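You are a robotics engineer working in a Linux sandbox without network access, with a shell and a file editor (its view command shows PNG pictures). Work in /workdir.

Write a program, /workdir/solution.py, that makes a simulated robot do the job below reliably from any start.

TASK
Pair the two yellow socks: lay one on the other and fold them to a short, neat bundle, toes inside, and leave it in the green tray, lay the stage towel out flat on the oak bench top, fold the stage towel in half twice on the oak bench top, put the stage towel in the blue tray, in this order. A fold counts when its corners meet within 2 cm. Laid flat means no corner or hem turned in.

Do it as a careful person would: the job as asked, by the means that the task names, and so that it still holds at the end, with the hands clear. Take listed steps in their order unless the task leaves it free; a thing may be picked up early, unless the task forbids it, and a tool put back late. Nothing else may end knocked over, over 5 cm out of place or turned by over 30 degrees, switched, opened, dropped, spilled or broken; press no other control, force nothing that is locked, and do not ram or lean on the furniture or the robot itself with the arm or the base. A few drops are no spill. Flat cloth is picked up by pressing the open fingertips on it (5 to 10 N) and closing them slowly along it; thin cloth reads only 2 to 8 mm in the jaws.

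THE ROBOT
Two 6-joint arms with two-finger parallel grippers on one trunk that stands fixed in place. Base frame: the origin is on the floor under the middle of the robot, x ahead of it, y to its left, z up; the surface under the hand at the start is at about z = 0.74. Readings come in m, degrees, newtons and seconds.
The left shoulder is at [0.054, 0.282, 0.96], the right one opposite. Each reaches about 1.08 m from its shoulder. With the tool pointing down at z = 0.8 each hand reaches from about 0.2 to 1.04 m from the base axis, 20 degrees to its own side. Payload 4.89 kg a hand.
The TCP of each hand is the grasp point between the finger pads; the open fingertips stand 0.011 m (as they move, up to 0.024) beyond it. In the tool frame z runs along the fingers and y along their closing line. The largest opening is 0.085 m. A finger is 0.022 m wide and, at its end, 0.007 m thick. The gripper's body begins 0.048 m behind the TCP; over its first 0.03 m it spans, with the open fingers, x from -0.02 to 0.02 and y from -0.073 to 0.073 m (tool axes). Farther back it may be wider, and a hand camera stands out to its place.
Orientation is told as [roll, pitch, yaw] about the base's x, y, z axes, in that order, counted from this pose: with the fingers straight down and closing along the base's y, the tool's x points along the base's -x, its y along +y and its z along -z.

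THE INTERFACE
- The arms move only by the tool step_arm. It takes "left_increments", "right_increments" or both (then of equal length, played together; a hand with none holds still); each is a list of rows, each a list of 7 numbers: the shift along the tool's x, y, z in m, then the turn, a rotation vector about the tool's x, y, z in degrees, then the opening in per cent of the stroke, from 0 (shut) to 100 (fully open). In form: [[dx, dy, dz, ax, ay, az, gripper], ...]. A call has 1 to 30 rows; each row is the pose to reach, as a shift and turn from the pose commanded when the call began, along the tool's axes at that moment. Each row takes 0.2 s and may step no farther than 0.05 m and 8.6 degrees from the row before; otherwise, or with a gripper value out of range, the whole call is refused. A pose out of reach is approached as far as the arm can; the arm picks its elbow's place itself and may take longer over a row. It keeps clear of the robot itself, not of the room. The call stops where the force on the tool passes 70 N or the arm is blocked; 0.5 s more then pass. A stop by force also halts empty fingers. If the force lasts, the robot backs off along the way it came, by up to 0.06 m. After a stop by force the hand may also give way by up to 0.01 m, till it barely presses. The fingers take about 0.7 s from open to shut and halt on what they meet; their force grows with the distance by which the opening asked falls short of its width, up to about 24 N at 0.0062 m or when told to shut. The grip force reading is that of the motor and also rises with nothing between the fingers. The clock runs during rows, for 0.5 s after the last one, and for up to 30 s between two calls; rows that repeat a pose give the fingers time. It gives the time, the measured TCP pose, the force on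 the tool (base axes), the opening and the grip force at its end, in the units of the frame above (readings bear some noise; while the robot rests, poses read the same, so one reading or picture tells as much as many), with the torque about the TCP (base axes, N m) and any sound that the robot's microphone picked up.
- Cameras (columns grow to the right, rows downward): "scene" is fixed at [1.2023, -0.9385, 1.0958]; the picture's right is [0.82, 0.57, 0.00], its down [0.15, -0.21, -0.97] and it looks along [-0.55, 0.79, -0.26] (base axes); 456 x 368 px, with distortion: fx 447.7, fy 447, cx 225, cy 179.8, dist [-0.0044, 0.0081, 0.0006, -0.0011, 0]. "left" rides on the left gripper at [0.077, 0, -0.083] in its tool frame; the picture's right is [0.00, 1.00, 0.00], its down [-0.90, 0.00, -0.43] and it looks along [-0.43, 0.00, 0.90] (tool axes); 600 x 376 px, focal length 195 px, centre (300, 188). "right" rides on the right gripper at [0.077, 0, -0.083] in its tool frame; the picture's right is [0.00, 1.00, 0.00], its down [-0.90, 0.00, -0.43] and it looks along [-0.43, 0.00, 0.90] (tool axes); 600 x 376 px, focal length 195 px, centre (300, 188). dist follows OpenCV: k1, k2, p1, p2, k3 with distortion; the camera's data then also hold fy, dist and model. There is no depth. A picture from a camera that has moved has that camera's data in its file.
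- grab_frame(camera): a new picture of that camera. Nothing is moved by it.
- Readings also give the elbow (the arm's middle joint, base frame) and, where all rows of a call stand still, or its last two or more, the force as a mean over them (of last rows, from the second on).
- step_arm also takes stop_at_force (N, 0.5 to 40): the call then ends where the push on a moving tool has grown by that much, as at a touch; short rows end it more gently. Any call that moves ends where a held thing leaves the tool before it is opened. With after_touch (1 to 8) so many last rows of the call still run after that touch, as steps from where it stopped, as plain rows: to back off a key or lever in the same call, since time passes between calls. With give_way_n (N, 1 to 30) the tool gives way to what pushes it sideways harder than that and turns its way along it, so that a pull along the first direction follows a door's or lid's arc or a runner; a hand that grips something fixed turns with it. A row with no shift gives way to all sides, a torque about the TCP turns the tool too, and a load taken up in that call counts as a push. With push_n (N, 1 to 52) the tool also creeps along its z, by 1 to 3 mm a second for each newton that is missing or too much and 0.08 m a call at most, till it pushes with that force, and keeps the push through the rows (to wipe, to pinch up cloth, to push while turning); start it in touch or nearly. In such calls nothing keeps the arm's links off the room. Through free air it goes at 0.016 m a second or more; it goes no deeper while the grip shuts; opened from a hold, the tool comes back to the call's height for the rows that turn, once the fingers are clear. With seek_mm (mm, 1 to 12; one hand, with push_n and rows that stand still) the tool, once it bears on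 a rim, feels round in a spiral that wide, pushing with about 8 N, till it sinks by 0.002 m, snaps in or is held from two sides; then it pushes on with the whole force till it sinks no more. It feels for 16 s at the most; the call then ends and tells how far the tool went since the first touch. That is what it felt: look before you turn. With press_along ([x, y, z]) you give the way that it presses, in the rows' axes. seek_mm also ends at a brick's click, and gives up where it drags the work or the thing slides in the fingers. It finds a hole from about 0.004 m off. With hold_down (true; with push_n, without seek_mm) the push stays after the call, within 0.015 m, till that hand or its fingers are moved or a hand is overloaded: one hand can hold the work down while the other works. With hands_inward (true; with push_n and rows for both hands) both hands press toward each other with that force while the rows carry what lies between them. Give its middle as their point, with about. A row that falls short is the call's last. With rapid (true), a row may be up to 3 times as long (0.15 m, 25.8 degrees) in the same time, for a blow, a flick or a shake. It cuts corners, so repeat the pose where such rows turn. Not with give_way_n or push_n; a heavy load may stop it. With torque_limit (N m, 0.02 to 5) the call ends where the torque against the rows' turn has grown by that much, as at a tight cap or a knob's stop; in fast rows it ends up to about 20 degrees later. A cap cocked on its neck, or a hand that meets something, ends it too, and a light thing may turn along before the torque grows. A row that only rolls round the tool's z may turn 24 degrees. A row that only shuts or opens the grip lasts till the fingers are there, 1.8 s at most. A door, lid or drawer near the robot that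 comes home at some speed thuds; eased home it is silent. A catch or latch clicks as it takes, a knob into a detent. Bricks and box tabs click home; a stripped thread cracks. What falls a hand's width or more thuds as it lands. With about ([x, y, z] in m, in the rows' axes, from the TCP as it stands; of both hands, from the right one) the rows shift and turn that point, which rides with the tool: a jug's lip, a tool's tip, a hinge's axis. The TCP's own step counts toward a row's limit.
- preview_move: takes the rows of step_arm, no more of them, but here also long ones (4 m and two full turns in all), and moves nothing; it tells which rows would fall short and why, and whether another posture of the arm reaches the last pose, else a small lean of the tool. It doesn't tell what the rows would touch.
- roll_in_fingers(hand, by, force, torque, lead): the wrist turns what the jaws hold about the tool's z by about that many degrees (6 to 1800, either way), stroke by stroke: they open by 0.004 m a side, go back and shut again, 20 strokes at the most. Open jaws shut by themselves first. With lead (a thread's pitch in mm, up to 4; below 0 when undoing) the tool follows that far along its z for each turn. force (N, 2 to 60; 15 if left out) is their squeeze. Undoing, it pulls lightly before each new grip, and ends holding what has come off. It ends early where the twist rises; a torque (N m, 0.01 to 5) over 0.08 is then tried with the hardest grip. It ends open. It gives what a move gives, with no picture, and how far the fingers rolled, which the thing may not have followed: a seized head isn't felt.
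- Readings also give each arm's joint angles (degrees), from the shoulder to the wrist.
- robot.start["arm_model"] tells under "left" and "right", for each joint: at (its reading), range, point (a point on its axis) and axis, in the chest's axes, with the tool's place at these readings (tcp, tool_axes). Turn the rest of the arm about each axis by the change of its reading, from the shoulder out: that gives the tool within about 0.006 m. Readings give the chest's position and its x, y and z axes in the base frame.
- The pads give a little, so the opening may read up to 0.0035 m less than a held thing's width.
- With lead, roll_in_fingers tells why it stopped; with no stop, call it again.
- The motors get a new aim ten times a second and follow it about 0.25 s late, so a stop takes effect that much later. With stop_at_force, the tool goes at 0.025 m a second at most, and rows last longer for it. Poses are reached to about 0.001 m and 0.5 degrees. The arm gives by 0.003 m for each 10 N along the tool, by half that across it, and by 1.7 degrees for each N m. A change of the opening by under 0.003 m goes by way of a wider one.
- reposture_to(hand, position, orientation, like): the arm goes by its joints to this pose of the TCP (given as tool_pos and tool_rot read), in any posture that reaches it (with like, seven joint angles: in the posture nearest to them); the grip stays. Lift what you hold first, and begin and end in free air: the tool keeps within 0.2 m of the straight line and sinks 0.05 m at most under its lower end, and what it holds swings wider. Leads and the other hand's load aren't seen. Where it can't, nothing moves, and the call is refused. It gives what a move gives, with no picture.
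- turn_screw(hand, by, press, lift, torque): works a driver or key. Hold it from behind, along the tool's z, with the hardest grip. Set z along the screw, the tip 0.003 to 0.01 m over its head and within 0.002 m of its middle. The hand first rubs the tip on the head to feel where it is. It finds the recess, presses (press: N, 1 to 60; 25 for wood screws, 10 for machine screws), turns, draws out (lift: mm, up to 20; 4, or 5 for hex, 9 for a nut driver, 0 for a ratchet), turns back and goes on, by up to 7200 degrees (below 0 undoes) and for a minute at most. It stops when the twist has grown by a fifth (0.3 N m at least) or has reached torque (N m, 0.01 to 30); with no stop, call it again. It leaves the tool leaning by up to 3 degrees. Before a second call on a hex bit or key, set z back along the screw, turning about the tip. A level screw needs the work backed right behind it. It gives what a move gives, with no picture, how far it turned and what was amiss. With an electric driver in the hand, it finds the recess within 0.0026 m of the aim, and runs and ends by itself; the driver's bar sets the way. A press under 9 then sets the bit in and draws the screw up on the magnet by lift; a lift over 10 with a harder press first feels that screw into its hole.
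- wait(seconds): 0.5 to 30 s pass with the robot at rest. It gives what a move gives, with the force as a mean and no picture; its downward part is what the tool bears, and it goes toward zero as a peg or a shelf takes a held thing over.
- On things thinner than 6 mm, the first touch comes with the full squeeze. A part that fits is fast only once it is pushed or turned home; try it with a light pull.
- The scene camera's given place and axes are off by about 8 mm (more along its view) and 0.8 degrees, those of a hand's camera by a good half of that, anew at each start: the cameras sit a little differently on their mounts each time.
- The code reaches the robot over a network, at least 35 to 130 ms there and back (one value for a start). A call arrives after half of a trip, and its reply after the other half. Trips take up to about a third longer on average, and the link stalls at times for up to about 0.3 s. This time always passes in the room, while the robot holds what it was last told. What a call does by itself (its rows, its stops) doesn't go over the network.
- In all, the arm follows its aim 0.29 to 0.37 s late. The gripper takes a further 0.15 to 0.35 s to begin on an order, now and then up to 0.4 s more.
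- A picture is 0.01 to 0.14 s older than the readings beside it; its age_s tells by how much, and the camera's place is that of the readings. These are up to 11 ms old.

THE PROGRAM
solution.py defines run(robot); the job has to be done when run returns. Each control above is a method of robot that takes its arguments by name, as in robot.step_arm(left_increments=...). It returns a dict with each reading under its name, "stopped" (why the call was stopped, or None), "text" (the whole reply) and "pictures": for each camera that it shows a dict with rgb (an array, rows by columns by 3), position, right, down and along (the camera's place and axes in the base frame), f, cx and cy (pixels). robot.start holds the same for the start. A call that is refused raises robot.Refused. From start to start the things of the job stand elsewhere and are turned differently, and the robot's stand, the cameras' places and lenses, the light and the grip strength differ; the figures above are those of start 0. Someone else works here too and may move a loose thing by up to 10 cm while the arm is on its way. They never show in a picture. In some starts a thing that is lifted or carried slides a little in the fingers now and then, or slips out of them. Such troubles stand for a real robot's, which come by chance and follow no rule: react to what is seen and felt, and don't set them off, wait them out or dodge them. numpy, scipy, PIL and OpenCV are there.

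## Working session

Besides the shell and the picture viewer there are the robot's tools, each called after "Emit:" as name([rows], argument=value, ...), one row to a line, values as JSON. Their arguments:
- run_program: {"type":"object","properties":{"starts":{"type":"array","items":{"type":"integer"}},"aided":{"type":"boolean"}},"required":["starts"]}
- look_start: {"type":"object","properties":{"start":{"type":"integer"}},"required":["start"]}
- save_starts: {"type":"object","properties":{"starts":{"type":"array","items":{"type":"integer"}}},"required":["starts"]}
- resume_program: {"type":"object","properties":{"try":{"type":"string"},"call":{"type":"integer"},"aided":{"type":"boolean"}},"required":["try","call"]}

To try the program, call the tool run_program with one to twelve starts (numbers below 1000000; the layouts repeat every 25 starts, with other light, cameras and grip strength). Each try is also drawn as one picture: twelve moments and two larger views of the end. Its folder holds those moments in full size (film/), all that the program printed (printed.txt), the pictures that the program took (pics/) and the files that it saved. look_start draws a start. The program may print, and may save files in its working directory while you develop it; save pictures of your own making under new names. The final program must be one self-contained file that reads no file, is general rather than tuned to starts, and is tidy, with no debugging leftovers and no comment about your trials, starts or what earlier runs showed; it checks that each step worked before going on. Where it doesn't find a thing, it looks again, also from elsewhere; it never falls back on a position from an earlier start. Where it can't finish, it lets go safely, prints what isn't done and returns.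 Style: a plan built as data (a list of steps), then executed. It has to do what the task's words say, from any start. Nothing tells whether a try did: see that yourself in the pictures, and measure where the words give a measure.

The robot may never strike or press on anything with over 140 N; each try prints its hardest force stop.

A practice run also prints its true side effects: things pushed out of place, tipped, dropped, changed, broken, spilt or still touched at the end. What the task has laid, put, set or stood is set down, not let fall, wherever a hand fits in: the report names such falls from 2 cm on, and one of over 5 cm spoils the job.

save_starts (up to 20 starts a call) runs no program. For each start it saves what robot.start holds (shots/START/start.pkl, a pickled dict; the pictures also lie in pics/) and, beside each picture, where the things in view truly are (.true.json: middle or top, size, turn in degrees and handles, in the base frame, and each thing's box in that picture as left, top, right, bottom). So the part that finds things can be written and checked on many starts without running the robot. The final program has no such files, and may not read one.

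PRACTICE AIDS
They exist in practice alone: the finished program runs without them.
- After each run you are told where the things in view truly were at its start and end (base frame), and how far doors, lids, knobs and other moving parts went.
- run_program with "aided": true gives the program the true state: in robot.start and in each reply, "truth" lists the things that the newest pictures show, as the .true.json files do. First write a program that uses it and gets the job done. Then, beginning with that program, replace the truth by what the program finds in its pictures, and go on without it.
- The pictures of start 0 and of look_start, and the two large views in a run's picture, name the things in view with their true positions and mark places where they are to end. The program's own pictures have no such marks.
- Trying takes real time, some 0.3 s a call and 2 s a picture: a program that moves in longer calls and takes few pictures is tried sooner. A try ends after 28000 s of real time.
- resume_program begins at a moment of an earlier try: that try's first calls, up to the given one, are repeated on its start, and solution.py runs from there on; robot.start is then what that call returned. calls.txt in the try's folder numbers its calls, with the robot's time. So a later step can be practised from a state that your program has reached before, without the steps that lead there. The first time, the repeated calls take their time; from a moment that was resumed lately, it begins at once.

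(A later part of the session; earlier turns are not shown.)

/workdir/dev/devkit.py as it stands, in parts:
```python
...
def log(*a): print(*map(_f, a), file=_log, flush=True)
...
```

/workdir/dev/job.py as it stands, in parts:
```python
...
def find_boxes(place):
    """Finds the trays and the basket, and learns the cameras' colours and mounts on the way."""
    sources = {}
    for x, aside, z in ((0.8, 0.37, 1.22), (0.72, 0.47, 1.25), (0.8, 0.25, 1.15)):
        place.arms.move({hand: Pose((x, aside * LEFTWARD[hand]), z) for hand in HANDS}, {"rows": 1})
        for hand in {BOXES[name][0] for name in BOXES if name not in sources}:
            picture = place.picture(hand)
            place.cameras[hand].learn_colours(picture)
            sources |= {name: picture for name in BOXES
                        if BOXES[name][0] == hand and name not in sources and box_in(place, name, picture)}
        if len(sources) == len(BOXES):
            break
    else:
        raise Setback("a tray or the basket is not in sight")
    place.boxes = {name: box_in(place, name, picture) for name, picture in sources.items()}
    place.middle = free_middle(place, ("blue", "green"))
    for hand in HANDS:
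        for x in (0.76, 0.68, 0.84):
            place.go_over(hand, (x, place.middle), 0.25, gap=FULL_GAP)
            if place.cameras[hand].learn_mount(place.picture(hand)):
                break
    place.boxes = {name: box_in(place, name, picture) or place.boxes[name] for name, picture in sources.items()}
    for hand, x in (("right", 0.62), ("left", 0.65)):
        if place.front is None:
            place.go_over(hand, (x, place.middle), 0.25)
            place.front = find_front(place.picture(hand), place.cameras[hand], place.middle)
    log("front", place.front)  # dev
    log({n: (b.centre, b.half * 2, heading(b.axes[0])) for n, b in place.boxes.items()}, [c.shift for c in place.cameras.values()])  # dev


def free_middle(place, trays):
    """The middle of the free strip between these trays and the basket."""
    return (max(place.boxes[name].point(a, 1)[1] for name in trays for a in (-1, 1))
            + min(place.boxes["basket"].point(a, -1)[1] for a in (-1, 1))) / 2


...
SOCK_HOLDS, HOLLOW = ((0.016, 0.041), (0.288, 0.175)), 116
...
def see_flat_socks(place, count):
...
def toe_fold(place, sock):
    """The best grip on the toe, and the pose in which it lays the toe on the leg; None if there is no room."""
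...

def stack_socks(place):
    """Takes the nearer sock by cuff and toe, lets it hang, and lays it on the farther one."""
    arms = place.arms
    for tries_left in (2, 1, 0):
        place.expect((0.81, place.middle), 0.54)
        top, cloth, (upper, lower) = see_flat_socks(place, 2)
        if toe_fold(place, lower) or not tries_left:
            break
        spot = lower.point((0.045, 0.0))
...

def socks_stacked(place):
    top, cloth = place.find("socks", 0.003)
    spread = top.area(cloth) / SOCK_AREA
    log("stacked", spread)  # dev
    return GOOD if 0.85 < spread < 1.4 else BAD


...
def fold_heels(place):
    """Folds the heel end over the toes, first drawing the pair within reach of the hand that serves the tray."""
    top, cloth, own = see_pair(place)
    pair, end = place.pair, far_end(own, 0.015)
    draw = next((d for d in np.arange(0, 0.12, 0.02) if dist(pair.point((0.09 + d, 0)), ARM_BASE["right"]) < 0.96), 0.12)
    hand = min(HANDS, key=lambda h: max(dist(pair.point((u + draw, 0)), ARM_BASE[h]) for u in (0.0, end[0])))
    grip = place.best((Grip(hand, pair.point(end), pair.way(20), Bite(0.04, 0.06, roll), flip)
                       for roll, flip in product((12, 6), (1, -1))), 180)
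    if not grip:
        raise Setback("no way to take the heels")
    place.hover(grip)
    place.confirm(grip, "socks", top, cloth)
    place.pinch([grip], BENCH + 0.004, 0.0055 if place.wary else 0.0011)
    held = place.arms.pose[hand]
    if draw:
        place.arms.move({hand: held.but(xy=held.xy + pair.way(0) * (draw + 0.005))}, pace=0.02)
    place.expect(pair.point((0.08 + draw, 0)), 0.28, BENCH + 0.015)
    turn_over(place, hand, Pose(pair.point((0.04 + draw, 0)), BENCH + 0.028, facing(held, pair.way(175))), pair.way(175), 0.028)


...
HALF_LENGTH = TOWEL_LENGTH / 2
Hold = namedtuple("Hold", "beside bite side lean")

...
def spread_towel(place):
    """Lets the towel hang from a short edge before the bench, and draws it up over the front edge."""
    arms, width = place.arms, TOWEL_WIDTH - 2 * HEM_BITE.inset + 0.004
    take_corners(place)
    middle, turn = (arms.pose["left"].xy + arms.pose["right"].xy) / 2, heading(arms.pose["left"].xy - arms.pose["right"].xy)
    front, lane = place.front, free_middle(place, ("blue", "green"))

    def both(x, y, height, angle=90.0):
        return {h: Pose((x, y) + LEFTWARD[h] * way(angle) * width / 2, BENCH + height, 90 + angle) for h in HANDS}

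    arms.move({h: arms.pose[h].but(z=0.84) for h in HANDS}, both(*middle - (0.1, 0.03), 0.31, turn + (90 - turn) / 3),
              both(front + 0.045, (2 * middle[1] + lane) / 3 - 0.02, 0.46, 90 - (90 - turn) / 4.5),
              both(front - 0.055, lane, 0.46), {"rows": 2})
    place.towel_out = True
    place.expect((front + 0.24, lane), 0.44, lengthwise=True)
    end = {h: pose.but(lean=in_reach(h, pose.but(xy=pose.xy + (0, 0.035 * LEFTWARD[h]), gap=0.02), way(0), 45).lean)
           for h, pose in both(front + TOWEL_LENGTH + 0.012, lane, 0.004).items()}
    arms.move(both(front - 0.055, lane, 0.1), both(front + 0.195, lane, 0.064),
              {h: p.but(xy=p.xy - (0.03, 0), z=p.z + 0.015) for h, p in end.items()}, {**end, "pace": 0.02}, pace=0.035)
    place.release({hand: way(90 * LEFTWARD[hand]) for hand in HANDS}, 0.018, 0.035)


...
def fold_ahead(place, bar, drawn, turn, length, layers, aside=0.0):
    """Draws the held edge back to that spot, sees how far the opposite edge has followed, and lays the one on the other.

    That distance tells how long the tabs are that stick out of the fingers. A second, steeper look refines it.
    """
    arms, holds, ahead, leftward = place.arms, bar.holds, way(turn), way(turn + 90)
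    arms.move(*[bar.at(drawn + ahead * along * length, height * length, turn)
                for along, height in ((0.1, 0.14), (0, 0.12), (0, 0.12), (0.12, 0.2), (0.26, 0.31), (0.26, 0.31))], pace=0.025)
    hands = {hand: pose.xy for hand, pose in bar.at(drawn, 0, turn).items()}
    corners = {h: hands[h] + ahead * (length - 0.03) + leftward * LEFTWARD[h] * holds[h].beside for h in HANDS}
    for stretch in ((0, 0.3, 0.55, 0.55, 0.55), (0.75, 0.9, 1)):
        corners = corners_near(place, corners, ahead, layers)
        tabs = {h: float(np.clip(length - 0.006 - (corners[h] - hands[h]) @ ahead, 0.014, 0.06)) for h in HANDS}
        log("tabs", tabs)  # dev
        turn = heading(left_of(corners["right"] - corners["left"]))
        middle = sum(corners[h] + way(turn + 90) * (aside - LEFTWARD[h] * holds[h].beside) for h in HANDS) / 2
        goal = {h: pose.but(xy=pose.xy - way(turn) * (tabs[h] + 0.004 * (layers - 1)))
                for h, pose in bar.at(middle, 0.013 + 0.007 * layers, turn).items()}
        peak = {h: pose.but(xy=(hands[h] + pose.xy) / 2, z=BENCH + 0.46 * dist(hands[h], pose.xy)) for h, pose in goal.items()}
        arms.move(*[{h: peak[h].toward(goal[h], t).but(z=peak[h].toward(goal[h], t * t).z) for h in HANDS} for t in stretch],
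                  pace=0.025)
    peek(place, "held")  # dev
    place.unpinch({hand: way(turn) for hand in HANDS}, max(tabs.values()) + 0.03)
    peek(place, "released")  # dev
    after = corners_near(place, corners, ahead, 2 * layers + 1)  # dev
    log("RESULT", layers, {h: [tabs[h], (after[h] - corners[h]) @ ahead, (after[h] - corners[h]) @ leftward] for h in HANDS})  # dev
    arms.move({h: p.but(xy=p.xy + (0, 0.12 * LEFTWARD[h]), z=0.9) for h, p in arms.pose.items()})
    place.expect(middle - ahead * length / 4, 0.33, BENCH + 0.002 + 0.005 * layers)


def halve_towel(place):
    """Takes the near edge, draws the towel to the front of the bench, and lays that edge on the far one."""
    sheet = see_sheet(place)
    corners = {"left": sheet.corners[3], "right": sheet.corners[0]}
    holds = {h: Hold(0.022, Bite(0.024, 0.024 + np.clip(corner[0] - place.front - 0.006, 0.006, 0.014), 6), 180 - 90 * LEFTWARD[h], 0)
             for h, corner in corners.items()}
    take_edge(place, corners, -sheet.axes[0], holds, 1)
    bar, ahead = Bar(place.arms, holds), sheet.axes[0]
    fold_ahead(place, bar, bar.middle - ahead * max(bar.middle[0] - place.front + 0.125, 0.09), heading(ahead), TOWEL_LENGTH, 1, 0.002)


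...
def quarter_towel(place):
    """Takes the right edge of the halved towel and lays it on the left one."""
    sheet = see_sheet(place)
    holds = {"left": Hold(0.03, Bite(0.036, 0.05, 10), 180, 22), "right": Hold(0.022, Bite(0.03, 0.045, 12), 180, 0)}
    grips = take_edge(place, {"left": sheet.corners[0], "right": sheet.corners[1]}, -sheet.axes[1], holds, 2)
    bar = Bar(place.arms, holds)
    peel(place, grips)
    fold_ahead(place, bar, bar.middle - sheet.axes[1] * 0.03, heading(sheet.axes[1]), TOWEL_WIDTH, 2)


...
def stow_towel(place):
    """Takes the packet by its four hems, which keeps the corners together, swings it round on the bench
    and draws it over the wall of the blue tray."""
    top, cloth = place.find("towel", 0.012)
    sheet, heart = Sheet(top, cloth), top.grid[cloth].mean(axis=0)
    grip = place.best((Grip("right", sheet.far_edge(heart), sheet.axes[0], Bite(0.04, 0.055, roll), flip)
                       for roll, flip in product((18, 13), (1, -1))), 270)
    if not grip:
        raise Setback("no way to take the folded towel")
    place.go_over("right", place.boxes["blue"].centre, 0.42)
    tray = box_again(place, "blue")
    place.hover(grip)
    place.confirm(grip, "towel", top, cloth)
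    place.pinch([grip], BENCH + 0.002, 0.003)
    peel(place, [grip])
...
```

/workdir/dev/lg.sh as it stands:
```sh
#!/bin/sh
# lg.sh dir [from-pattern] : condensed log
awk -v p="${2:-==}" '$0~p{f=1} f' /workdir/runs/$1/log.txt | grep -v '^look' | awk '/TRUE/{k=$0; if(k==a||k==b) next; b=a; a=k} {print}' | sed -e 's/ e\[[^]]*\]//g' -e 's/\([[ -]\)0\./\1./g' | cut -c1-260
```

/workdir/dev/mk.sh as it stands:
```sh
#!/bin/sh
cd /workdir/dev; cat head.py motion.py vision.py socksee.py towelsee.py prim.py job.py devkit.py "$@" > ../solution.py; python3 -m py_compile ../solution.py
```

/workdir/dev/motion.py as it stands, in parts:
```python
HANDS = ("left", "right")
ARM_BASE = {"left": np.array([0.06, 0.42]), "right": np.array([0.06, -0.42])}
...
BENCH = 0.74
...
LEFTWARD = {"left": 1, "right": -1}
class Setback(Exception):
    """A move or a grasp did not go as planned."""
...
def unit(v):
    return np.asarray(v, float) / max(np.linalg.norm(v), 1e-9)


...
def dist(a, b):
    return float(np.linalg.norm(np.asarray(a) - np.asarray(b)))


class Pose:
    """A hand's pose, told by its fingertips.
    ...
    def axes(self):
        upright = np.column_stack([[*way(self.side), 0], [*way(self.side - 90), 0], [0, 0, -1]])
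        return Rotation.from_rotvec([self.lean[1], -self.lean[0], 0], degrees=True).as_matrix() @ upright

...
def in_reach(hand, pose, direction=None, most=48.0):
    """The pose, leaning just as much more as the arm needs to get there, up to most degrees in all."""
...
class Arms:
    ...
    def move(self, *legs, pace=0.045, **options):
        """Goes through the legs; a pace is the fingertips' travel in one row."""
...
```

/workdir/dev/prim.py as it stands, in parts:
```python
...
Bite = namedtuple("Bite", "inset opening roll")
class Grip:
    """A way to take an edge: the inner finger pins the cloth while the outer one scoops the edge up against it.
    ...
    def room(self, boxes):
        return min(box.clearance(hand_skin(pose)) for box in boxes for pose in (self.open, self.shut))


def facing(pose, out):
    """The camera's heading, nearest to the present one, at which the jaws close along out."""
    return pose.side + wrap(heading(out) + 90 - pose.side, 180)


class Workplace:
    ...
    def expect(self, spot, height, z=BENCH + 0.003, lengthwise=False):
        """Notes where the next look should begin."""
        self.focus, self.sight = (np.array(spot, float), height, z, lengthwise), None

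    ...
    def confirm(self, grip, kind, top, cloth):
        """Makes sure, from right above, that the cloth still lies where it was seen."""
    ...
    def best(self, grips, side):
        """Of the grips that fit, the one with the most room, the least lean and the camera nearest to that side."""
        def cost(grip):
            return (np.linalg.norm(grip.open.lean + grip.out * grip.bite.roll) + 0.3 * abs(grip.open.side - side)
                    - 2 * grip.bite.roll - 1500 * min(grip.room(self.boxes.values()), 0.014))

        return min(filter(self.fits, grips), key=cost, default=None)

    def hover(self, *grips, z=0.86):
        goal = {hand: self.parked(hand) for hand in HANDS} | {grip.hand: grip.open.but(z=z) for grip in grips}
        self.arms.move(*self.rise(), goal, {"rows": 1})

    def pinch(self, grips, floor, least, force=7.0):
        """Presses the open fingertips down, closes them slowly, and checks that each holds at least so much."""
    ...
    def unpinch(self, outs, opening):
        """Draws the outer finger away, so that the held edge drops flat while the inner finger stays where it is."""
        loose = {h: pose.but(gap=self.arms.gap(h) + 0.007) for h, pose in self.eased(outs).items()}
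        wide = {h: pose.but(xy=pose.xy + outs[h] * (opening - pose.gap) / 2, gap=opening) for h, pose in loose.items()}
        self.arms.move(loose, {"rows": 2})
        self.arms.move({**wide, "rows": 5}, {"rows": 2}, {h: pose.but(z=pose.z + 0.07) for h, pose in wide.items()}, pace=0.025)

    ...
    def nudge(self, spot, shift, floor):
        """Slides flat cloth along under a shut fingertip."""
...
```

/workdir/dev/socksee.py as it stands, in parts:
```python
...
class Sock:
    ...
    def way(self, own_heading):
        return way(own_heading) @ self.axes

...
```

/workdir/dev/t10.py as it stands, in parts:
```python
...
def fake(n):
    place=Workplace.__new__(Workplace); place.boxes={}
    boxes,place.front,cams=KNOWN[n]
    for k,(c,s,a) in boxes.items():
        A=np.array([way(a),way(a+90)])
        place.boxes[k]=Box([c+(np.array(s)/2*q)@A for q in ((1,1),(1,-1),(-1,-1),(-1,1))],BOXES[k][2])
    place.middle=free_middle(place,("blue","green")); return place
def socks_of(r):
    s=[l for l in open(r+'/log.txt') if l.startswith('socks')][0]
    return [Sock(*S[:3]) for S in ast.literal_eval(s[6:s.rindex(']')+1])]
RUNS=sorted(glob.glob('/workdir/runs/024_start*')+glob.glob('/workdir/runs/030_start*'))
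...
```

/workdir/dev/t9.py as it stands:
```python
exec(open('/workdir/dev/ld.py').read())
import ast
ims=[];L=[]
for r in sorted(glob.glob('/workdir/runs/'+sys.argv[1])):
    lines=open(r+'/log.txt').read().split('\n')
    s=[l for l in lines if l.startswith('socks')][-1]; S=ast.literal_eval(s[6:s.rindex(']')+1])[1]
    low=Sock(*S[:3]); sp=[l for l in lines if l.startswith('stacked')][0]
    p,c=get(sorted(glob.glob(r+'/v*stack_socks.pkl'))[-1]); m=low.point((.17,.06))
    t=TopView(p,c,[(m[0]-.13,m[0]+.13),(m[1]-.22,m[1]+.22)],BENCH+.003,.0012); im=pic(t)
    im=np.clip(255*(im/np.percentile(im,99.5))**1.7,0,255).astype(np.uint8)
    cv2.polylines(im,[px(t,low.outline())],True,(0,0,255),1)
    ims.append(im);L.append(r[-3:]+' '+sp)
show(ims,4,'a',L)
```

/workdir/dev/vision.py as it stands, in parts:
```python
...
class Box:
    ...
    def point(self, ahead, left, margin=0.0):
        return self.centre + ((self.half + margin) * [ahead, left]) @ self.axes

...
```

View /workdir/view/a.png

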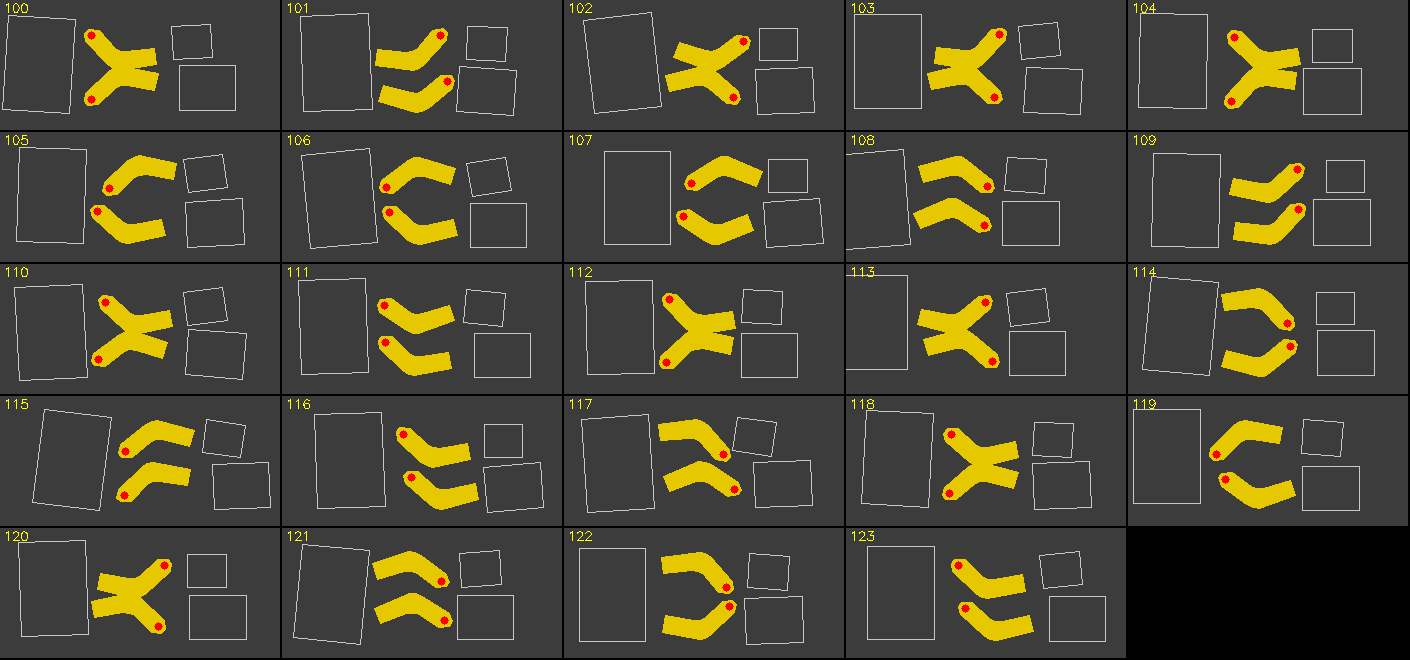

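```bash
cd /workdir/dev; for s in 112 113 115 116 118 119 120 121 123; do echo $s $(grep -E '^stacked' ../runs/030_start$s/log.txt) $(grep -E '^box again' ../runs/030_start$s/log.txt| tr '\n' ' '); done; ./lg.sh 030_start112 '== stow_bundle' | grep -v TRUE | head -16 | cut -c1-200;  ./lg.sh 030_start113 '== spread' | grep -v TRUE | head -32 | cut -c1-240; ./lg.sh 030_start113 '== stow_towel' | grep -v TRUE | head -22 | cut -c1-240; sed -i 's/^    ims.append(im);L.append(r\[-3:\]/    ims.append(im);L.append(r[-3:]/; s/^    s=\[l for l in lines if l.startswith(.socks.)\]\[-1\]/    if not any(l.startswith("stacked") for l in lines): continue\n&/' t9.py; python3 t9.py '030_start*'
```

```text
112 stacked 1.087 box again green [[0.001, -0.014], [-0.001, -0.005]] box again basket [[-0.0, -0.002], [-0.001, -0.002]] box again blue [[-0.001, -0.0], [0.002, 0.0]]
113 stacked 1.084 box again green [[-0.003, 0.001], [0.001, -0.004]] box again basket [[0.0, 0.002], [0.0, -0.002]] box again blue [[-0.003, 0.0], [0.0, 0.0]]
115 stacked 0.975 box again green [[-0.0, 0.0], [0.003, -0.001]] box again basket [[0.001, -0.002], [0.001, -0.0]] box again blue [[-0.001, 0.0], [-0.0, 0.001]]
116 stacked 0.989 box again green [[0.001, -0.002], [0.001, -0.001]] box again basket [[0.001, -0.001], [-0.0, 0.0]] box again blue [[-0.0, -0.002], [-0.0, 0.001]]
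118 stacked 1.014 box again green [[0.002, 0.001], [0.003, -0.0]] box again basket [[-0.0, 0.0], [0.0, -0.0]] box again blue [[-0.0, 0.002], [-0.001, -0.0]]
119 stacked 1.099
120 stacked 1.086 box again green [[-0.001, 0.002], [0.002, -0.002]] box again basket [[0.001, -0.001], [0.001, 0.0]] box again blue [[0.0, -0.002], [0.0, -0.002]]
121 stacked 1.039 box again green [[-0.002, -0.002], [0.002, -0.003]] box again basket [[0.0, -0.0], [0.0, -0.0]] box again blue [[-0.001, 0.0], [0.002, 0.0]]
123 stacked 1.018 box again green [[0.001, 0.0], [0.002, -0.0]] box again basket [[-0.0, -0.0], [-0.0, -0.0]] box again blue [[0.0, 0.003], [0.0, 0.0]]
== stow_bundle
pair [-.0, .0] [.0, -.046] [.129, .075] .012
[84.1 +3] n3   l: [.55, .348, 1.05] s180 l[.0, .0] F[.4, -.3, .3] gap .1 r: [.856, -.18, .86] s189 l[2.0, -12.0] F[.0, .2, -.7] gap 65.6
confirm .019 .011
[85.8 +10] n4   r: [.856, -.18, .747] s189 l[2.0, -12.0] F[-.2, 1.0, .5] gap 65.6
[88.7 +71] n11 {'push_n': 9.0}  r: [.859, -.202, .747] s189 l[2.0, -12.0] F[-.3, 3.4, 11.4] gap 12.8
[89.9 +56] n2   r: [.859, -.202, .759] s189 l[2.0, -12.0] F[-.5, .5, 5.7] gap 12.5
[93.0 +85] n12   r: [.947, -.174, .896] s177 l[6.0, 2.0] F[-.4, -.2, -.9] gap 11.6
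box again green [[.001, -.014], [-.001, -.005]]
[98.0 +84] n21   r: [.936, -.377, .771] s177 l[.0, .0] F[-.4, -.3, 3.6] gap 11.6
[99.4 +16] n3   r: [.936, -.377, .772] s177 l[.0, .0] F[-.0, .3, 1.4] gap 20.0
[102.1 +20] n10   r: [.937, -.355, .842] s177 l[.0, .0] F[.2, .1, -.3] gap 62.5
[104.2 +4] n4   l: [.55, .348, 1.05] s180 l[.0, .0] F[.9, -.5, -.2] gap .1 r: [.957, -.392, .92] s180 l[3.0, .0] F[.1, -1.0, -.9] gap .4
find socks [.935, -.392] .28 area .01 cut .0
bundle [.108, .116] -.021
VERDICT put the bundle in the green tray good
== spread_towel
[114.5 +3] n7   l: [.832, .378, 1.06] s180 l[.0, .0] F[-.1, .1, .6] gap .0 r: [.55, -.376, 1.05] s180 l[.0, .0] F[.5, -.3, .1] gap .1
find heap [.822, .378] .42 area .049 cut .0
corners [[[.889, .304], .84, -1, 108.0], [[.619, .326], .672, 1, 72.0]]
shift [.771, .397] [.084, .033]
[118.5 +9] n8   l: [.771, .407, .787] s180 l[.0, .0] F[.0, .5, .8] gap 75.7 r: [.55, -.376, 1.05] s180 l[.0, .0] F[.0, .2, -.6] gap .1
[120.7 +8] n8 {'stop_at_force': 5.0} stopped in row 8 (left hand): the force on the tool changed by as much as was asked; the commanded pose now lies on the row's line, as far along as the tool got l: [.771, .407, .75] s180 l[.0, .0] F[-.5,
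[124.1 +15] n8   l: [.771, .408, .765] s180 l[.0, 1.0] F[-.0, .1, .6] gap 7.9
[128.4 +13] n17   l: [.854, .441, .88] s180 l[.0, 1.0] F[.1, 1.0, .1] gap 60.2
[130.4 +3] n6   l: [.832, .378, 1.06] s180 l[.0, .0] F[.4, .1, -.3] gap .0 r: [.55, -.376, 1.05] s180 l[.0, .0] F[.1, -.2, .0] gap .1
find heap [.822, .378] .42 area .056 cut .0
corners [[[.673, .352], .84, 1, 66.0], [[.957, .3], .83, -1, 102.0], [[.983, .528], .532, -1, 114.0]]
grip right .006 [4.653, 23.438] [.028, .037, 3] 15
grip left .017 [-5.078, -4.968] [.028, .04, 6] 0
[135.5 +9] n12   l: [.946, .312, .87] s102 l[-1.0, -5.0] F[-.2, .1, .4] gap 39.5 r: [.55, -.376, 1.05] s81 l[.0, .0] F[.5, -.3, -.6] gap .1
[140.0 +6] n19   l: [.946, .312, .87] s102 l[-1.0, -5.0] F[.0, -.3, .1] gap 39.5 r: [.688, .363, .87] s81 l[6.0, 25.0] F[-.3, -.2, -.4] gap 37.0
confirm .02 .005
[141.7 +3] n5   l: [.946, .312, .75] s102 l[-5.0, -5.0] F[.5, .1, .3] gap 39.5 r: [.688, .363, .75] s81 l[5.0, 23.0] F[.0, .5, -.2] gap 37.0
[144.6 +10] n11 {'push_n': 7.0}  l: [.933, .309, .75] s102 l[-5.0, -5.0] F[1.4, .3, 6.2] gap 3.8 r: [.701, .361, .75] s81 l[6.0, 25.0] F[-1.6, 1.0, 6.5] gap .0
[145.6 +5] n2   l: [.933, .309, .762] s102 l[-5.0, -5.0] F[.7, -.3, -.2] gap 3.4 r: [.701, .361, .762] s81 l[6.0, 25.0] F[1.0, .5, -.4] gap .0
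TROUBLE lay the towel out flat the pinch missed
VERDICT lay the towel out flat None
[147.9 +6] n7   l: [.932, .308, .86] s102 l[-4.0, -5.0] F[-.4, -1.1, -.7] gap 30.4 r: [.702, .364, .86] s81 l[7.0, 27.0] F[.1, -.3, -.2] gap 30.2
== spread_towel
[152.3 +6] n19   l: [.832, .378, 1.06] s180 l[.0, .0] F[.8, .2, .5] gap .0 r: [.55, -.376, 1.05] s180 l[.0, .0] F[-.1, -.5, -.6] gap .0
find heap [.822, .378] .42 area .057 cut .0
corners [[[.951, .284], .839, -1, 90.0], [[.673, .362], .754, 1, 60.0], [[.985, .528], .495, -1, 114.0]]
shift [.839, .42] [.018, .062]
[156.4 +8] n8   l: [.842, .429, .787] s165 l[.0, .0] F[.2, .5, .0] gap 75.1 r: [.55, -.376, 1.05] s180 l[.0, .0] F[.3, .2, .3] gap .0
[158.8 +8] n8 {'stop_at_force': 5.0} stopped in row 8 (left hand): the force on the tool changed by as much as was asked; the commanded pose now lies on the row's line, as far along as the tool got l: [.842, .429, .75] s165 l[.0, .0] F[-.3,
[162.3 +12] n8   l: [.842, .429, .759] s165 l[.0, .0] F[.1, -.1, .7] gap 5.1
[166.6 +13] n16   l: [.86, .492, .88] s165 l[.0, .0] F[-.3, .2, .1] gap 60.3
== stow_towel
TROUBLE put the towel in the blue tray no way to take the folded towel
VERDICT put the towel in the blue tray None
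[318.9 +4] n5   l: [.736, .092, .97] s180 l[.0, .0] F[-.8, .9, .7] gap 30.1 r: [.55, -.376, 1.05] s180 l[.0, .0] F[-.1, .1, .2] gap 30.3
== stow_towel
[320.5 +2] n2   l: [.737, .09, .97] s180 l[.0, .0] F[.9, .2, .1] gap .1 r: [.55, -.376, 1.05] s180 l[.0, .0] F[.1, -.9, .1] gap .1
find towel [.713, .09] .33 area .035 cut .014
[323.4 +6] n11   l: [.55, .464, 1.05] s180 l[.0, .0] F[-1.0, .3, .5] gap .1 r: [.711, -.357, 1.06] s180 l[.0, .0] F[.1, -.1, .2] gap .1
box again blue [[-.003, .0], [.0, .0]]
[327.6 +7] n17   l: [.55, .464, 1.05] s180 l[.0, .0] F[-.4, -.2, .8] gap .1 r: [.809, .11, .86] s280 l[-18.0, 36.0] F[.1, -.6, -.1] gap 55.4
[329.1 +5] n4   r: [.809, .11, .745] s280 l[-19.0, 35.0] F[-.3, .4, -.3] gap 55.8
[332.5 +32] n11 {'push_n': 7.0}  r: [.79, .107, .745] s280 l[-20.0, 35.0] F[3.0, 1.7, 10.9] gap 9.6
[333.6 +8] n2   r: [.79, .107, .757] s280 l[-20.0, 35.0] F[.6, -.5, 3.1] gap 8.3
[335.1 +9] n4   r: [.755, .1, .805] s280 l[-20.0, 35.0] F[-.6, .1, -.1] gap 7.9
peel right 0 111
[339.8 +36] n20   r: [.701, -.085, .795] s180 l[38.0, 15.0] F[-.5, .4, .6] gap 7.5
[345.1 +31] n23   r: [.701, -.426, .764] s180 l[38.0, 10.0] F[.2, -.2, 1.5] gap 7.5
[346.3 +6] n3   r: [.701, -.426, .764] s180 l[38.0, 10.0] F[-.1, .0, .4] gap 14.9
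[348.9 +7] n10   r: [.701, -.447, .834] s180 l[38.0, 10.0] F[.1, .1, -.5] gap 56.8
[351.0 +2] n7   l: [.55, .464, 1.05] s180 l[.0, .0] F[-1.2, -.6, .5] gap .1 r: [.733, -.357, .92] s180 l[.0, .0] F[-.2, -.7, -.7] gap .0
find towel [.701, -.357] .28 area .037 cut .0
sheet [[.619, -.463], [.779, -.448], [.771, -.235], [.598, -.23]] sides [.16, .213, .173, .233] size [.171, .243] blunt .02 area .037
```

View /workdir/view/a.png

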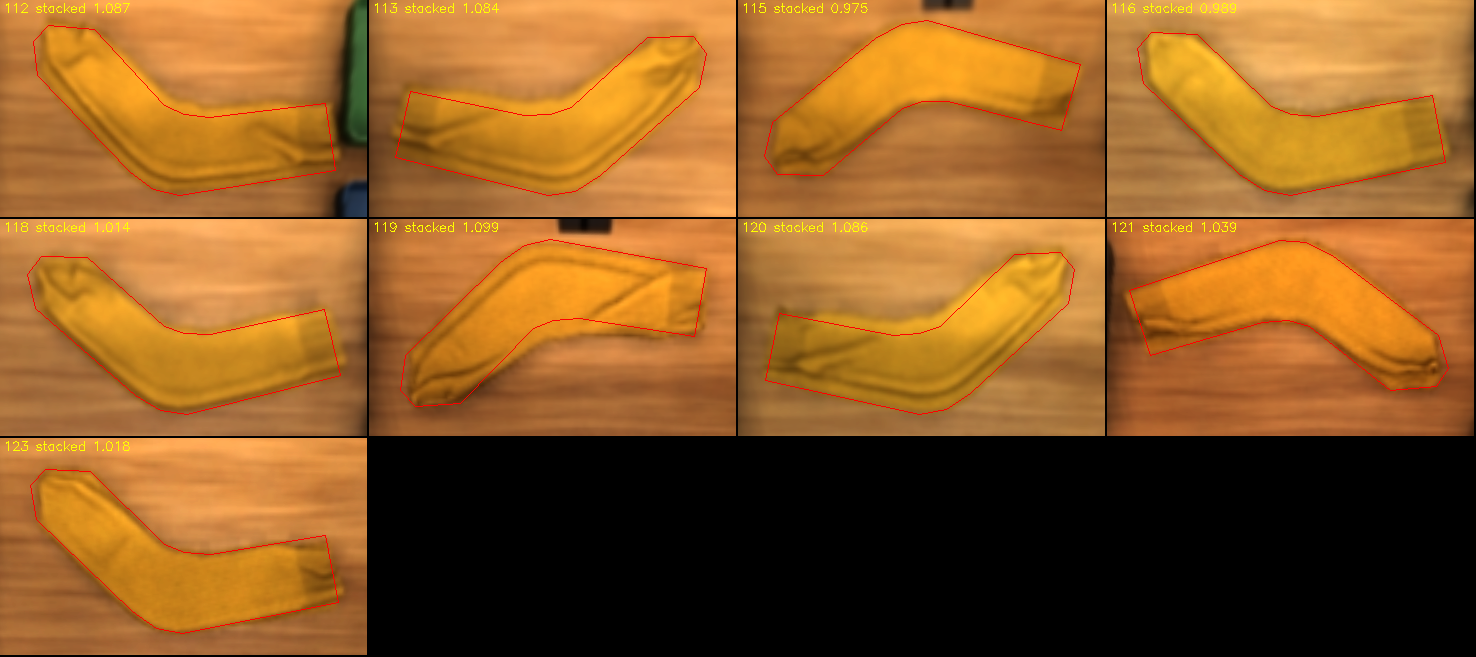

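```bash
cd /workdir/dev; cp job.py old/job_030.py; cp prim.py old/prim_030.py; python3 - <<'E'
j=open('job.py').read(); p=open('prim.py').read()
def rep(src,a,b):
    assert src.count(a)==1,(a,src.count(a)); return src.replace(a,b)
a=j.index("def stack_socks("); b=j.index("def socks_stacked(")
j=j[:a]+'''def sock_grips(place, sock):
    """Grips for both hands on a sock's hollow side, by cuff and toe; None where there is no room."""
    holds = sorted(SOCK_HOLDS, key=lambda own: -sock.point(own)[1])
    return [place.best((Grip(hand, sock.point(own) + shift * unit(sock.point((0.15, 0.1)) - sock.point(own)),
                             sock.way(HOLLOW), Bite(0.02, 0.035, 6 - 100 * shift), flip)
                        for flip, shift in product((1, -1), (0.0, 0.012))), 180 + 90 * LEFTWARD[hand])
            for hand, own in zip(HANDS, holds)]


def sock_path(grips, upper, lower):
    """The hands' poses that lift the upper sock till it hangs, and those that lay it down heel first."""
    def over(sock, back, height):
        out = sock.way(HOLLOW)
        return {grip.hand: Pose(sock.point((grip.edge - upper.origin) @ upper.axes.T) - out * (0.034 + back),
                                BENCH + height, facing(grip.shut, out)) for grip in grips}

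    return ([over(upper, 0.02, 0.06), over(upper, 0.06, 0.13), over(upper, 0.085, 0.18), over(lower, 0.145, 0.18)],
            [over(lower, 0.145 * (1 - np.cos(t)), 0.009 + 0.125 * np.sin(t)) for t in np.radians(range(90, -1, -18))])


def stacking_effort(place, upper, lower):
    """How far the hands must lean to lay the one sock on the other, and more if the toes would then be hemmed in."""
    grips = sock_grips(place, upper)
    if None in grips:
        return np.inf
    lean = max(np.linalg.norm(in_reach(hand, pose, most=60).lean)
               for path in sock_path(grips, upper, lower) for leg in path for hand, pose in leg.items())
    return np.inf if lean > 50 else lean + (0 if toe_fold(place, lower) else 30)


def stack_socks(place):
    """Takes one sock by cuff and toe, lets it hang, and lays it on the other."""
    for nudges_left in (3, 2, 1, 0):
        place.expect((0.81, place.middle), 0.54)
        top, cloth, socks = see_flat_socks(place, 2)
        effort, (upper, lower) = min(((stacking_effort(place, *order), order) for order in (socks, socks[::-1])),
                                     key=lambda option: option[0])
        log("effort", effort, upper is socks[0])  # dev
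        if effort == np.inf:
            raise Setback("no room to take either sock")
        if toe_fold(place, lower) or not nudges_left:
            break
        spot = lower.point((0.045, 0.0))
        place.nudge(spot, unit(spot - lower.point((0.175, 0.045))) * 0.025, BENCH + 0.003)
    grips = sock_grips(place, upper)
    place.hover(*grips, z=0.88)
    place.confirm(grips[1], "socks", top, cloth)
    place.pinch(grips, BENCH + 0.002, 0.0011)
    lift, lay = sock_path(grips, upper, lower)
    place.arms.move(*lift, {"rows": 2})
    place.arms.move(*lay, pace=0.025)
    place.unpinch({hand: lower.way(HOLLOW) for hand in HANDS}, 0.05)
    place.pair = lower
    place.expect((0.81, place.middle), 0.54)


'''+j[b:]
j=rep(j,'''    draw = next((d for d in np.arange(0, 0.12, 0.02) if dist(pair.point((0.09 + d, 0)), ARM_BASE["right"]) < 0.96), 0.12)
''','''    draw = min(np.arange(0, 0.13, 0.02), key=lambda d: max(dist(pair.point((0.09 + d, 0)), ARM_BASE["right"]), 0.96))
''')
# lane
j=rep(j,'''def free_middle(place, trays):
    """The middle of the free strip between these trays and the basket."""
    return (max(place.boxes[name].point(a, 1)[1] for name in trays for a in (-1, 1))
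            + min(place.boxes["basket"].point(a, -1)[1] for a in (-1, 1))) / 2
''','''def free_strip(place):
    """How far to the left the free strip between the trays and the basket begins and ends."""
    return (max(place.boxes[name].point(a, 1)[1] for name in ("blue", "green") for a in (-1, 1)),
            min(place.boxes["basket"].point(a, -1)[1] for a in (-1, 1)))
''')
j=rep(j,'place.middle = free_middle(place, ("blue", "green"))','place.middle = np.mean(free_strip(place))')
j=rep(j,'place.front, free_middle(place, ("blue", "green"))','place.front, np.mean(free_strip(place))')
# folds
j=rep(j,'Hold = namedtuple("Hold", "beside bite side lean")','Hold = namedtuple("Hold", "beside bite side lean short", defaults=(0.0, 0.0))')
j=rep(j,"(tabs[h] + 0.004 * (layers - 1)))","(tabs[h] + holds[h].short))")
j=rep(j,"@ ahead, 0.014, 0.06))","@ ahead, 0.012, 0.06))")
j=rep(j,"180 - 90 * LEFTWARD[h], 0)","180 - 90 * LEFTWARD[h])")
j=rep(j,"TOWEL_LENGTH, 1, 0.002)","TOWEL_LENGTH, 1, 0.009)")
j=rep(j,'''    """Takes the near edge, draws the towel to the front of the bench, and lays that edge on the far one."""''',
'''    """Takes the near edge, draws the towel to the front of the bench, and lays that edge on the far one.

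    It goes down a little to the left, since the upper half will take the shorter way round the second fold.
    """''')
j=rep(j,'''{"left": Hold(0.03, Bite(0.036, 0.05, 10), 180, 22), "right": Hold(0.022, Bite(0.03, 0.045, 12), 180, 0)}''',
'''{"left": Hold(0.03, Bite(0.036, 0.05, 10), 180, lean=22, short=0.002),
             "right": Hold(0.022, Bite(0.035, 0.05, 12), 180, short=0.009)}''')
j=rep(j,'''    fold_ahead(place, bar, bar.middle - sheet.axes[1] * 0.03, heading''','''    draw = np.clip(min(sheet.centre[1] + 0.06, bar.middle[1] - free_strip(place)[0] - 0.05), 0.03, 0.09)
    fold_ahead(place, bar, bar.middle - sheet.axes[1] * draw, heading''')
j=rep(j,"product((18, 13), (1, -1))), 270)","product((18, 13, 8), (1, -1))), 270)")
open('job.py','w').write(j)
s=open('stub.py').read().replace('free_middle(place, ("blue", "green"))','np.mean(free_strip(place))'); open('stub.py','w').write(s)
s=open('t10.py').read().replace('free_middle(place,("blue","green"))','np.mean(free_strip(place))'); open('t10.py','w').write(s)
E
python3 stub.py '024_start*' '030_start*'; cat > t11.py <<'E'
__name__='x'
exec(open('/workdir/dev/t10.py').read())
import time
for r in RUNS:
    n=int(r[-3:]); place=fake(n); S=socks_of(r); t=time.time()
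    print(n,[round(stacking_effort(place,*o),0) for o in (S,S[::-1])],round(time.time()-t,2), np.round(free_strip(place),3), [l.split(' l[')[-1].split(']')[0] for l in open(r+'/log.txt').read().split('== stow_towel')[-1].split('\n') if 'push_n' in l][-1:])
E
python3 t11.py; ./mk.sh
```

```text
100 [np.float64(38.0), inf] 0.11 [-0.258  0.221] ['-14.0, 9.0']
101 [np.float64(5.0), inf] 0.14 [-0.273  0.148] ['-13.0, 8.0']
102 [np.float64(5.0), inf] 0.13 [-0.359  0.113] ['-18.0, 0.0']
103 [np.float64(7.0), inf] 0.14 [-0.262  0.221] ['-14.0, 16.0']
104 [np.float64(12.0), inf] 0.14 [-0.277  0.201] ['-14.0, 15.0']
105 [np.float64(37.0), np.float64(52.0)] 0.26 [-0.318  0.168] ['-13.0, -1.0']
106 [np.float64(63.0), np.float64(18.0)] 0.21 [-0.324  0.123] ['-6.0, 1.0']
107 [np.float64(48.0), np.float64(61.0)] 0.26 [-0.396  0.068] ['-18.0, 0.0']
108 [np.float64(37.0), np.float64(22.0)] 0.31 [-0.184  0.28 ] ['-14.0, 24.0']
109 [np.float64(0.0), inf] 0.13 [-0.328  0.138] ['-13.0, -1.0']
110 [np.float64(11.0), inf] 0.13 [-0.318  0.165] ['-17.0, 4.0']
111 [np.float64(36.0), inf] 0.11 [-0.307  0.167] ['-14.0, 6.0']
112 [np.float64(43.0), inf] 0.11 [-0.288  0.147] ['-18.0, 9.0']
113 [np.float64(9.0), inf] 0.14 [-0.201  0.29 ] ['-20.0, 35.0']
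114 [inf, np.float64(33.0)] 0.17 [-0.34   0.148] ['-6.0, -1.0']
115 [np.float64(37.0), np.float64(24.0)] 0.28 [-0.41   0.044] ['-18.0, -1.0']
116 [np.float64(48.0), inf] 0.11 [-0.409  0.084] ['-18.0, -1.0']
117 [inf, np.float64(36.0)] 0.2 [-0.242  0.146] ['6.0, -0.0']
118 [np.float64(39.0), inf] 0.11 [-0.333  0.162] ['-18.0, -1.0']
119 [np.float64(47.0), np.float64(28.0)] 0.28 [-0.267  0.236] ['18.0, -10.0']
120 [np.float64(2.0), inf] 0.14 [-0.336  0.158] ['-18.0, 9.0']
121 [np.float64(45.0), np.float64(57.0)] 0.25 [-0.277  0.164] ['-18.0, 6.0']
122 [inf, np.float64(37.0)] 0.15 [-0.304  0.19 ] ['-6.0, -2.0']
123 [np.float64(14.0), inf] 0.13 [-0.369  0.155] ['-18.0, 2.0']
```

```bash
cd /workdir/runs; grep -h TROUBLE */log.txt | sed 's/TROUBLE //' | cut -c1-150 | sort | uniq -c | sort -rn; grep -l -i -E 'left the|slipp|leaves' */log.txt; grep -h NOTE */log.txt | sed 's/[0-9.]\+/N/g' | cut -c1-170 | sort | uniq -c | sort -rn | head -20; grep -h '^confirm' 02[0-4]*/log.txt 030*/log.txt | sort -k2 -n -r | head -8
```

```text
      8 no two corners of the towel lie open
      7 no room to take the towel
      7 lay one sock on the other no room to take the sock
      4 put the bundle in the green tray no way to take the bundle
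      4 fold the toes in no way to take the toes
      3 the socks do not lie flat
      3 out of reach
      3 lay one sock on the other out of reach
      2 the second corner is not in sight
      2 the pinch missed
      2 lay one sock on the other the socks do not lie flat
      1 stopped in row 5 (left hand): the held thing left the tool; the commanded pose is now the measured one
      1 put the towel in the blue tray no way to take the folded towel
      1 put the towel in the blue tray a layer has stayed behind
      1 lay the towel out flat the pinch missed
      1 fold the towel in half again the towel has been moved
007_start32/log.txt
023_start12/log.txt
      4    NOTE ['right hand out of reach, approached as far as the arm can: row N (row N: the arm would meet the other arm; short by N m and N degrees)']
      4    NOTE ['left hand out of reach, approached as far as the arm can: row N (row N: the arm would meet the other arm; short by N m and N degrees)', 'right hand out of reach
      4    NOTE ['left hand out of reach, approached as far as the arm can: row N (row N: joint N at its end (N is at the shoulder); short by N m and N degrees)']
      2    NOTE ['the right upper arm leant on something, up to N N']
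      2    NOTE ['the left forearm leant on something, up to N N']
      1    NOTE ['the right forearm leant on something, up to N N']
      1    NOTE ['right hand out of reach, approached as far as the arm can: row N (row N: joint N at its end (N is at the shoulder); short by N m and N degrees)']
      1    NOTE ['left hand out of reach, approached as far as the arm can: row N (row N: the arm would meet the other arm; short by N m and N degrees)']
confirm 0.112 0.012
confirm 0.1 0.009
confirm 0.099 0.01
confirm 0.097 0.011
confirm 0.086 0.007
confirm 0.078 0.008
confirm 0.074 0.011
confirm 0.072 0.013
```

```bash
cd /workdir/runs; for d in 007_start32 023_start12; do grep -B7 -A5 -i -E 'left the' $d/log.txt | grep -v TRUE | cut -c1-250; echo; done; grep -l leant */log.txt; ls 023_start12
```

```text
[5.0s real 8.1]   l: [0.9036 0.1369 0.7715] err [0.3 0.3 0.8] F [-0.7  0.2  2.9] gap 0.045 gf 0.2
[6.7s real 5.5]   l: [0.9038 0.1366 0.771 ] err [ 0.5 -0.   2.1] F [-2.2  2.2  5.8] gap 0.045 gf 0.4
look 1 left down real 2.0
[9.3s real 8.9]   l: [0.9028 0.136  0.7731] err [-0.3  0.3  3.8] F [-0.2  0.8  8. ] gap 0.0 gf 32.1
look 2 left shut real 2.1
[10.9s real 6.3]  stopped in row 4 (left hand): the held thing left the tool; the commanded pose is now the measured one l: [0.8965 0.1429 0.8069] err [ 16.1 -15.8 -97.7] F [0.1 0.9 0.9] gap 0.0 gf 32.6

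corner left [0.567, 0.059] off [0.001, 0.002]
look 12 right halve_towel
corner right [0.579, -0.239] off [0.003, -0.001]
[104.8 +4] n4   l: [0.573, 0.037, 0.745] s91 l[6.0, 0.0] e[-3.8, -2.6, -0.5] F[0.2, 0.5, -0.1] gap 37.5 r: [0.583, -0.217, 0.745] s271 l[6.0, 0.0] e[0.1, 0.8, -3.9] F[0.4, -0.2, -0.8] gap 38.1
[108.2 +12] n11 {'push_n': 7.0}  l: [0.586, 0.038, 0.745] s91 l[6.0, 0.0] e[-15.4, -3.5, -6.2] F[-34.2, 2.7, 4.0] gap 39.5 r: [0.597, -0.217, 0.745] s271 l[6.0, 0.0] e[0.1, 1.2, -2.9] F[-1.0, -0.4, 5.8] gap 3.1
[109.3 +3] n2   l: [0.586, 0.038, 0.757] s91 l[6.0, 0.0] e[-4.3, -2.5, 3.5] F[0.4, -0.7, 0.8] gap 1.2 r: [0.597, -0.217, 0.757] s271 l[6.0, 0.0] e[0.2, 1.3, -1.0] F[-0.5, -0.3, -0.2] gap 2.6
[110.8 +5] n17  stopped in row 5 (left hand): the held thing left the tool; the commanded pose is now the measured one l: [0.541, 0.035, 0.875] s91 l[0.0, 0.0] e[-14.6, -1.0, -93.5] F[-0.5, -0.7, -0.1] gap 0.1 r: [0.545, -0.216, 0.875] s271 l[0.0, 0.
TROUBLE stopped in row 5 (left hand): the held thing left the tool; the commanded pose is now the measured one
[113.9 +8] n6   l: [0.528, 0.034, 0.86] s91 l[3.0, 0.0] e[2.6, -3.5, 1.7] F[0.1, 1.4, -0.7] gap 29.9 r: [0.534, -0.217, 0.86] s271 l[3.0, 0.0] e[1.4, 0.1, -0.7] F[-0.4, -0.2, -0.4] gap 29.6
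VERDICT fold the towel in half None
[116.9 +5] n12   l: [0.55, 0.352, 1.05] s180 l[0.0, 0.0] e[-3.2, -1.3, -0.7] F[0.0, -0.6, 0.4] gap 0.0 r: [0.784, -0.079, 1.08] s270 l[0.0, 0.0] e[-1.6, 0.2, 1.5] F[0.0, 0.2, -0.7] gap 0.3
look 13 right halve_towel

010_start33/log.txt
013_start84/log.txt
030_start115/log.txt
calls.txt
film
film.png
log.txt
pics
printed.txt
solution.py
v001_right_find_boxes.pkl
v002_left_find_boxes.pkl
v003_left_find_boxes.pkl
v004_right_find_boxes.pkl
v005_right_clear_socks.pkl
v006_left_draw_basket.pkl
v007_left_spread_towel.pkl
v008_left_spread_towel.pkl
v009_right_spread_towel.pkl
v010_right_spread_towel.pkl
v011_left_halve_towel.pkl
v012_right_halve_towel.pkl
v013_right_halve_towel.pkl
v014_left_halve_towel.pkl
v015_right_halve_towel.pkl
v016_right_halve_towel.pkl
v017_left_halve_towel.pkl
v018_right_halve_towel.pkl
```

```bash
cd /workdir/runs; grep -B8 -A4 leant 030_start115/log.txt | grep -v TRUE | cut -c1-280; python3 - <<'E'
import glob,re,ast,numpy as np
# largest forces per step
out={}
for f in sorted(glob.glob('/workdir/runs/024*/log.txt')+glob.glob('/workdir/runs/030*/log.txt')):
    tag=''
    for l in open(f):
        if l.startswith('=='): tag=l[3:].strip()
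        for m in re.findall(r'F(\[.*?\])',l):
            n=np.linalg.norm(ast.literal_eval(m)); out.setdefault(tag,[]).append((round(n,1),f.split('/')[-2][-3:]))
for k,v in out.items(): print(k,sorted(v)[::-1][:5])
E
```

```text
look 18 right spread_towel
confirm 0.017 0.011
[113.0 +4] n5   l: [0.904, 0.155, 0.75] s114 l[-5.0, -2.0] e[0.9, -1.4, -1.6] F[0.7, 0.5, 0.0] gap 40.5 r: [0.653, 0.169, 0.75] s66 l[-1.0, -9.0] e[1.1, 0.1, -0.2] F[-0.3, 0.4, -0.2] gap 37.2
[115.9 +10] n11 {'push_n': 7.0}  l: [0.891, 0.15, 0.75] s114 l[-5.0, -2.0] e[0.9, -1.5, -3.9] F[0.9, -0.3, 7.1] gap 2.9 r: [0.665, 0.163, 0.75] s66 l[-1.0, -9.0] e[1.3, -1.1, -3.8] F[-2.6, -0.1, 7.4] gap 3.2
[117.1 +5] n2   l: [0.891, 0.15, 0.762] s114 l[-5.0, -2.0] e[0.0, -2.1, -1.9] F[0.2, -0.2, 1.1] gap 2.9 r: [0.665, 0.163, 0.762] s66 l[-1.0, -9.0] e[0.2, -1.7, -1.6] F[-0.3, 0.3, 0.0] gap 2.9
[122.4 +20] n23   l: [0.499, -0.061, 1.2] s180 l[0.0, 0.0] e[1.5, -1.1, -2.5] F[-0.3, -0.7, -0.7] gap 2.9 r: [0.499, -0.307, 1.2] s180 l[0.0, 0.0] e[1.0, 0.1, 0.9] F[0.1, -0.6, 0.0] gap 2.9
[128.8 +21] n28   l: [1.002, -0.061, 0.744] s180 l[47.0, -4.0] e[-0.3, 0.8, 4.7] F[-0.4, 0.3, 1.4] gap 2.9 r: [1.002, -0.307, 0.744] s180 l[8.0, 0.0] e[-1.7, 0.1, 0.9] F[-0.5, 0.8, 1.6] gap 2.9
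   NOTE ['the left forearm leant on something, up to 9 N']
[131.5 +7] n10   l: [1.002, -0.021, 0.814] s180 l[47.0, -4.0] e[-2.1, 1.0, 0.5] F[-0.4, -0.2, 1.3] gap 18.4 r: [1.002, -0.347, 0.814] s180 l[8.0, 0.0] e[-0.3, -1.6, 1.2] F[-0.7, 0.4, 0.6] gap 17.7
   NOTE ['the left forearm leant on something, up to 10 N']
[135.5 +5] n16   l: [0.55, 0.235, 1.05] s180 l[0.0, 0.0] e[0.3, 0.3, 0.4] F[0.0, 0.7, -0.3] gap 0.0 r: [0.794, -0.177, 1.08] s270 l[0.0, 0.0] e[0.8, 2.0, 1.9] F[0.2, -0.7, 0.0] gap 0.0
look 19 right spread_towel
find towel [0.794, -0.184] 0.44 area 0.129 cut 0.0
find_boxes [(np.float64(2.0), '116'), (np.float64(1.9), '115'), (np.float64(1.9), '102'), (np.float64(1.8), '118'), (np.float64(1.7), '104')]
stack_socks [(np.float64(8.7), '114'), (np.float64(8.1), '121'), (np.float64(8.0), '110'), (np.float64(8.0), '108'), (np.float64(8.0), '107')]
fold_toes [(np.float64(9.5), '116'), (np.float64(9.0), '123'), (np.float64(8.8), '105'), (np.float64(8.0), '119'), (np.float64(8.0), '107')]
fold_heels [(np.float64(8.6), '123'), (np.float64(8.6), '108'), (np.float64(8.5), '107'), (np.float64(8.1), '120'), (np.float64(7.9), '119')]
stow_bundle [(np.float64(12.8), '123'), (np.float64(12.6), '121'), (np.float64(12.6), '100'), (np.float64(12.4), '108'), (np.float64(12.4), '102')]
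draw_basket [(np.float64(2.3), '113'), (np.float64(1.9), '120'), (np.float64(1.4), '112'), (np.float64(1.3), '108'), (np.float64(1.2), '116')]
spread_towel [(np.float64(9.1), '101'), (np.float64(8.9), '107'), (np.float64(8.7), '100'), (np.float64(8.6), '101'), (np.float64(8.5), '102')]
halve_towel [(np.float64(12.1), '112'), (np.float64(11.2), '113'), (np.float64(9.4), '115'), (np.float64(9.3), '116'), (np.float64(9.3), '109')]
quarter_towel [(np.float64(9.8), '113'), (np.float64(9.5), '109'), (np.float64(9.4), '107'), (np.float64(9.2), '101'), (np.float64(9.1), '107')]
stow_towel [(np.float64(12.4), '108'), (np.float64(12.0), '120'), (np.float64(11.4), '113'), (np.float64(10.3), '110'), (np.float64(10.1), '115')]
press_first_fold [(np.float64(4.8), '112'), (np.float64(4.5), '121'), (np.float64(4.3), '113'), (np.float64(4.1), '118'), (np.float64(4.0), '120')]
press_second_fold [(np.float64(1.4), '118'), (np.float64(1.3), '116'), (np.float64(1.3), '113'), (np.float64(1.2), '121'), (np.float64(1.2), '112')]
```

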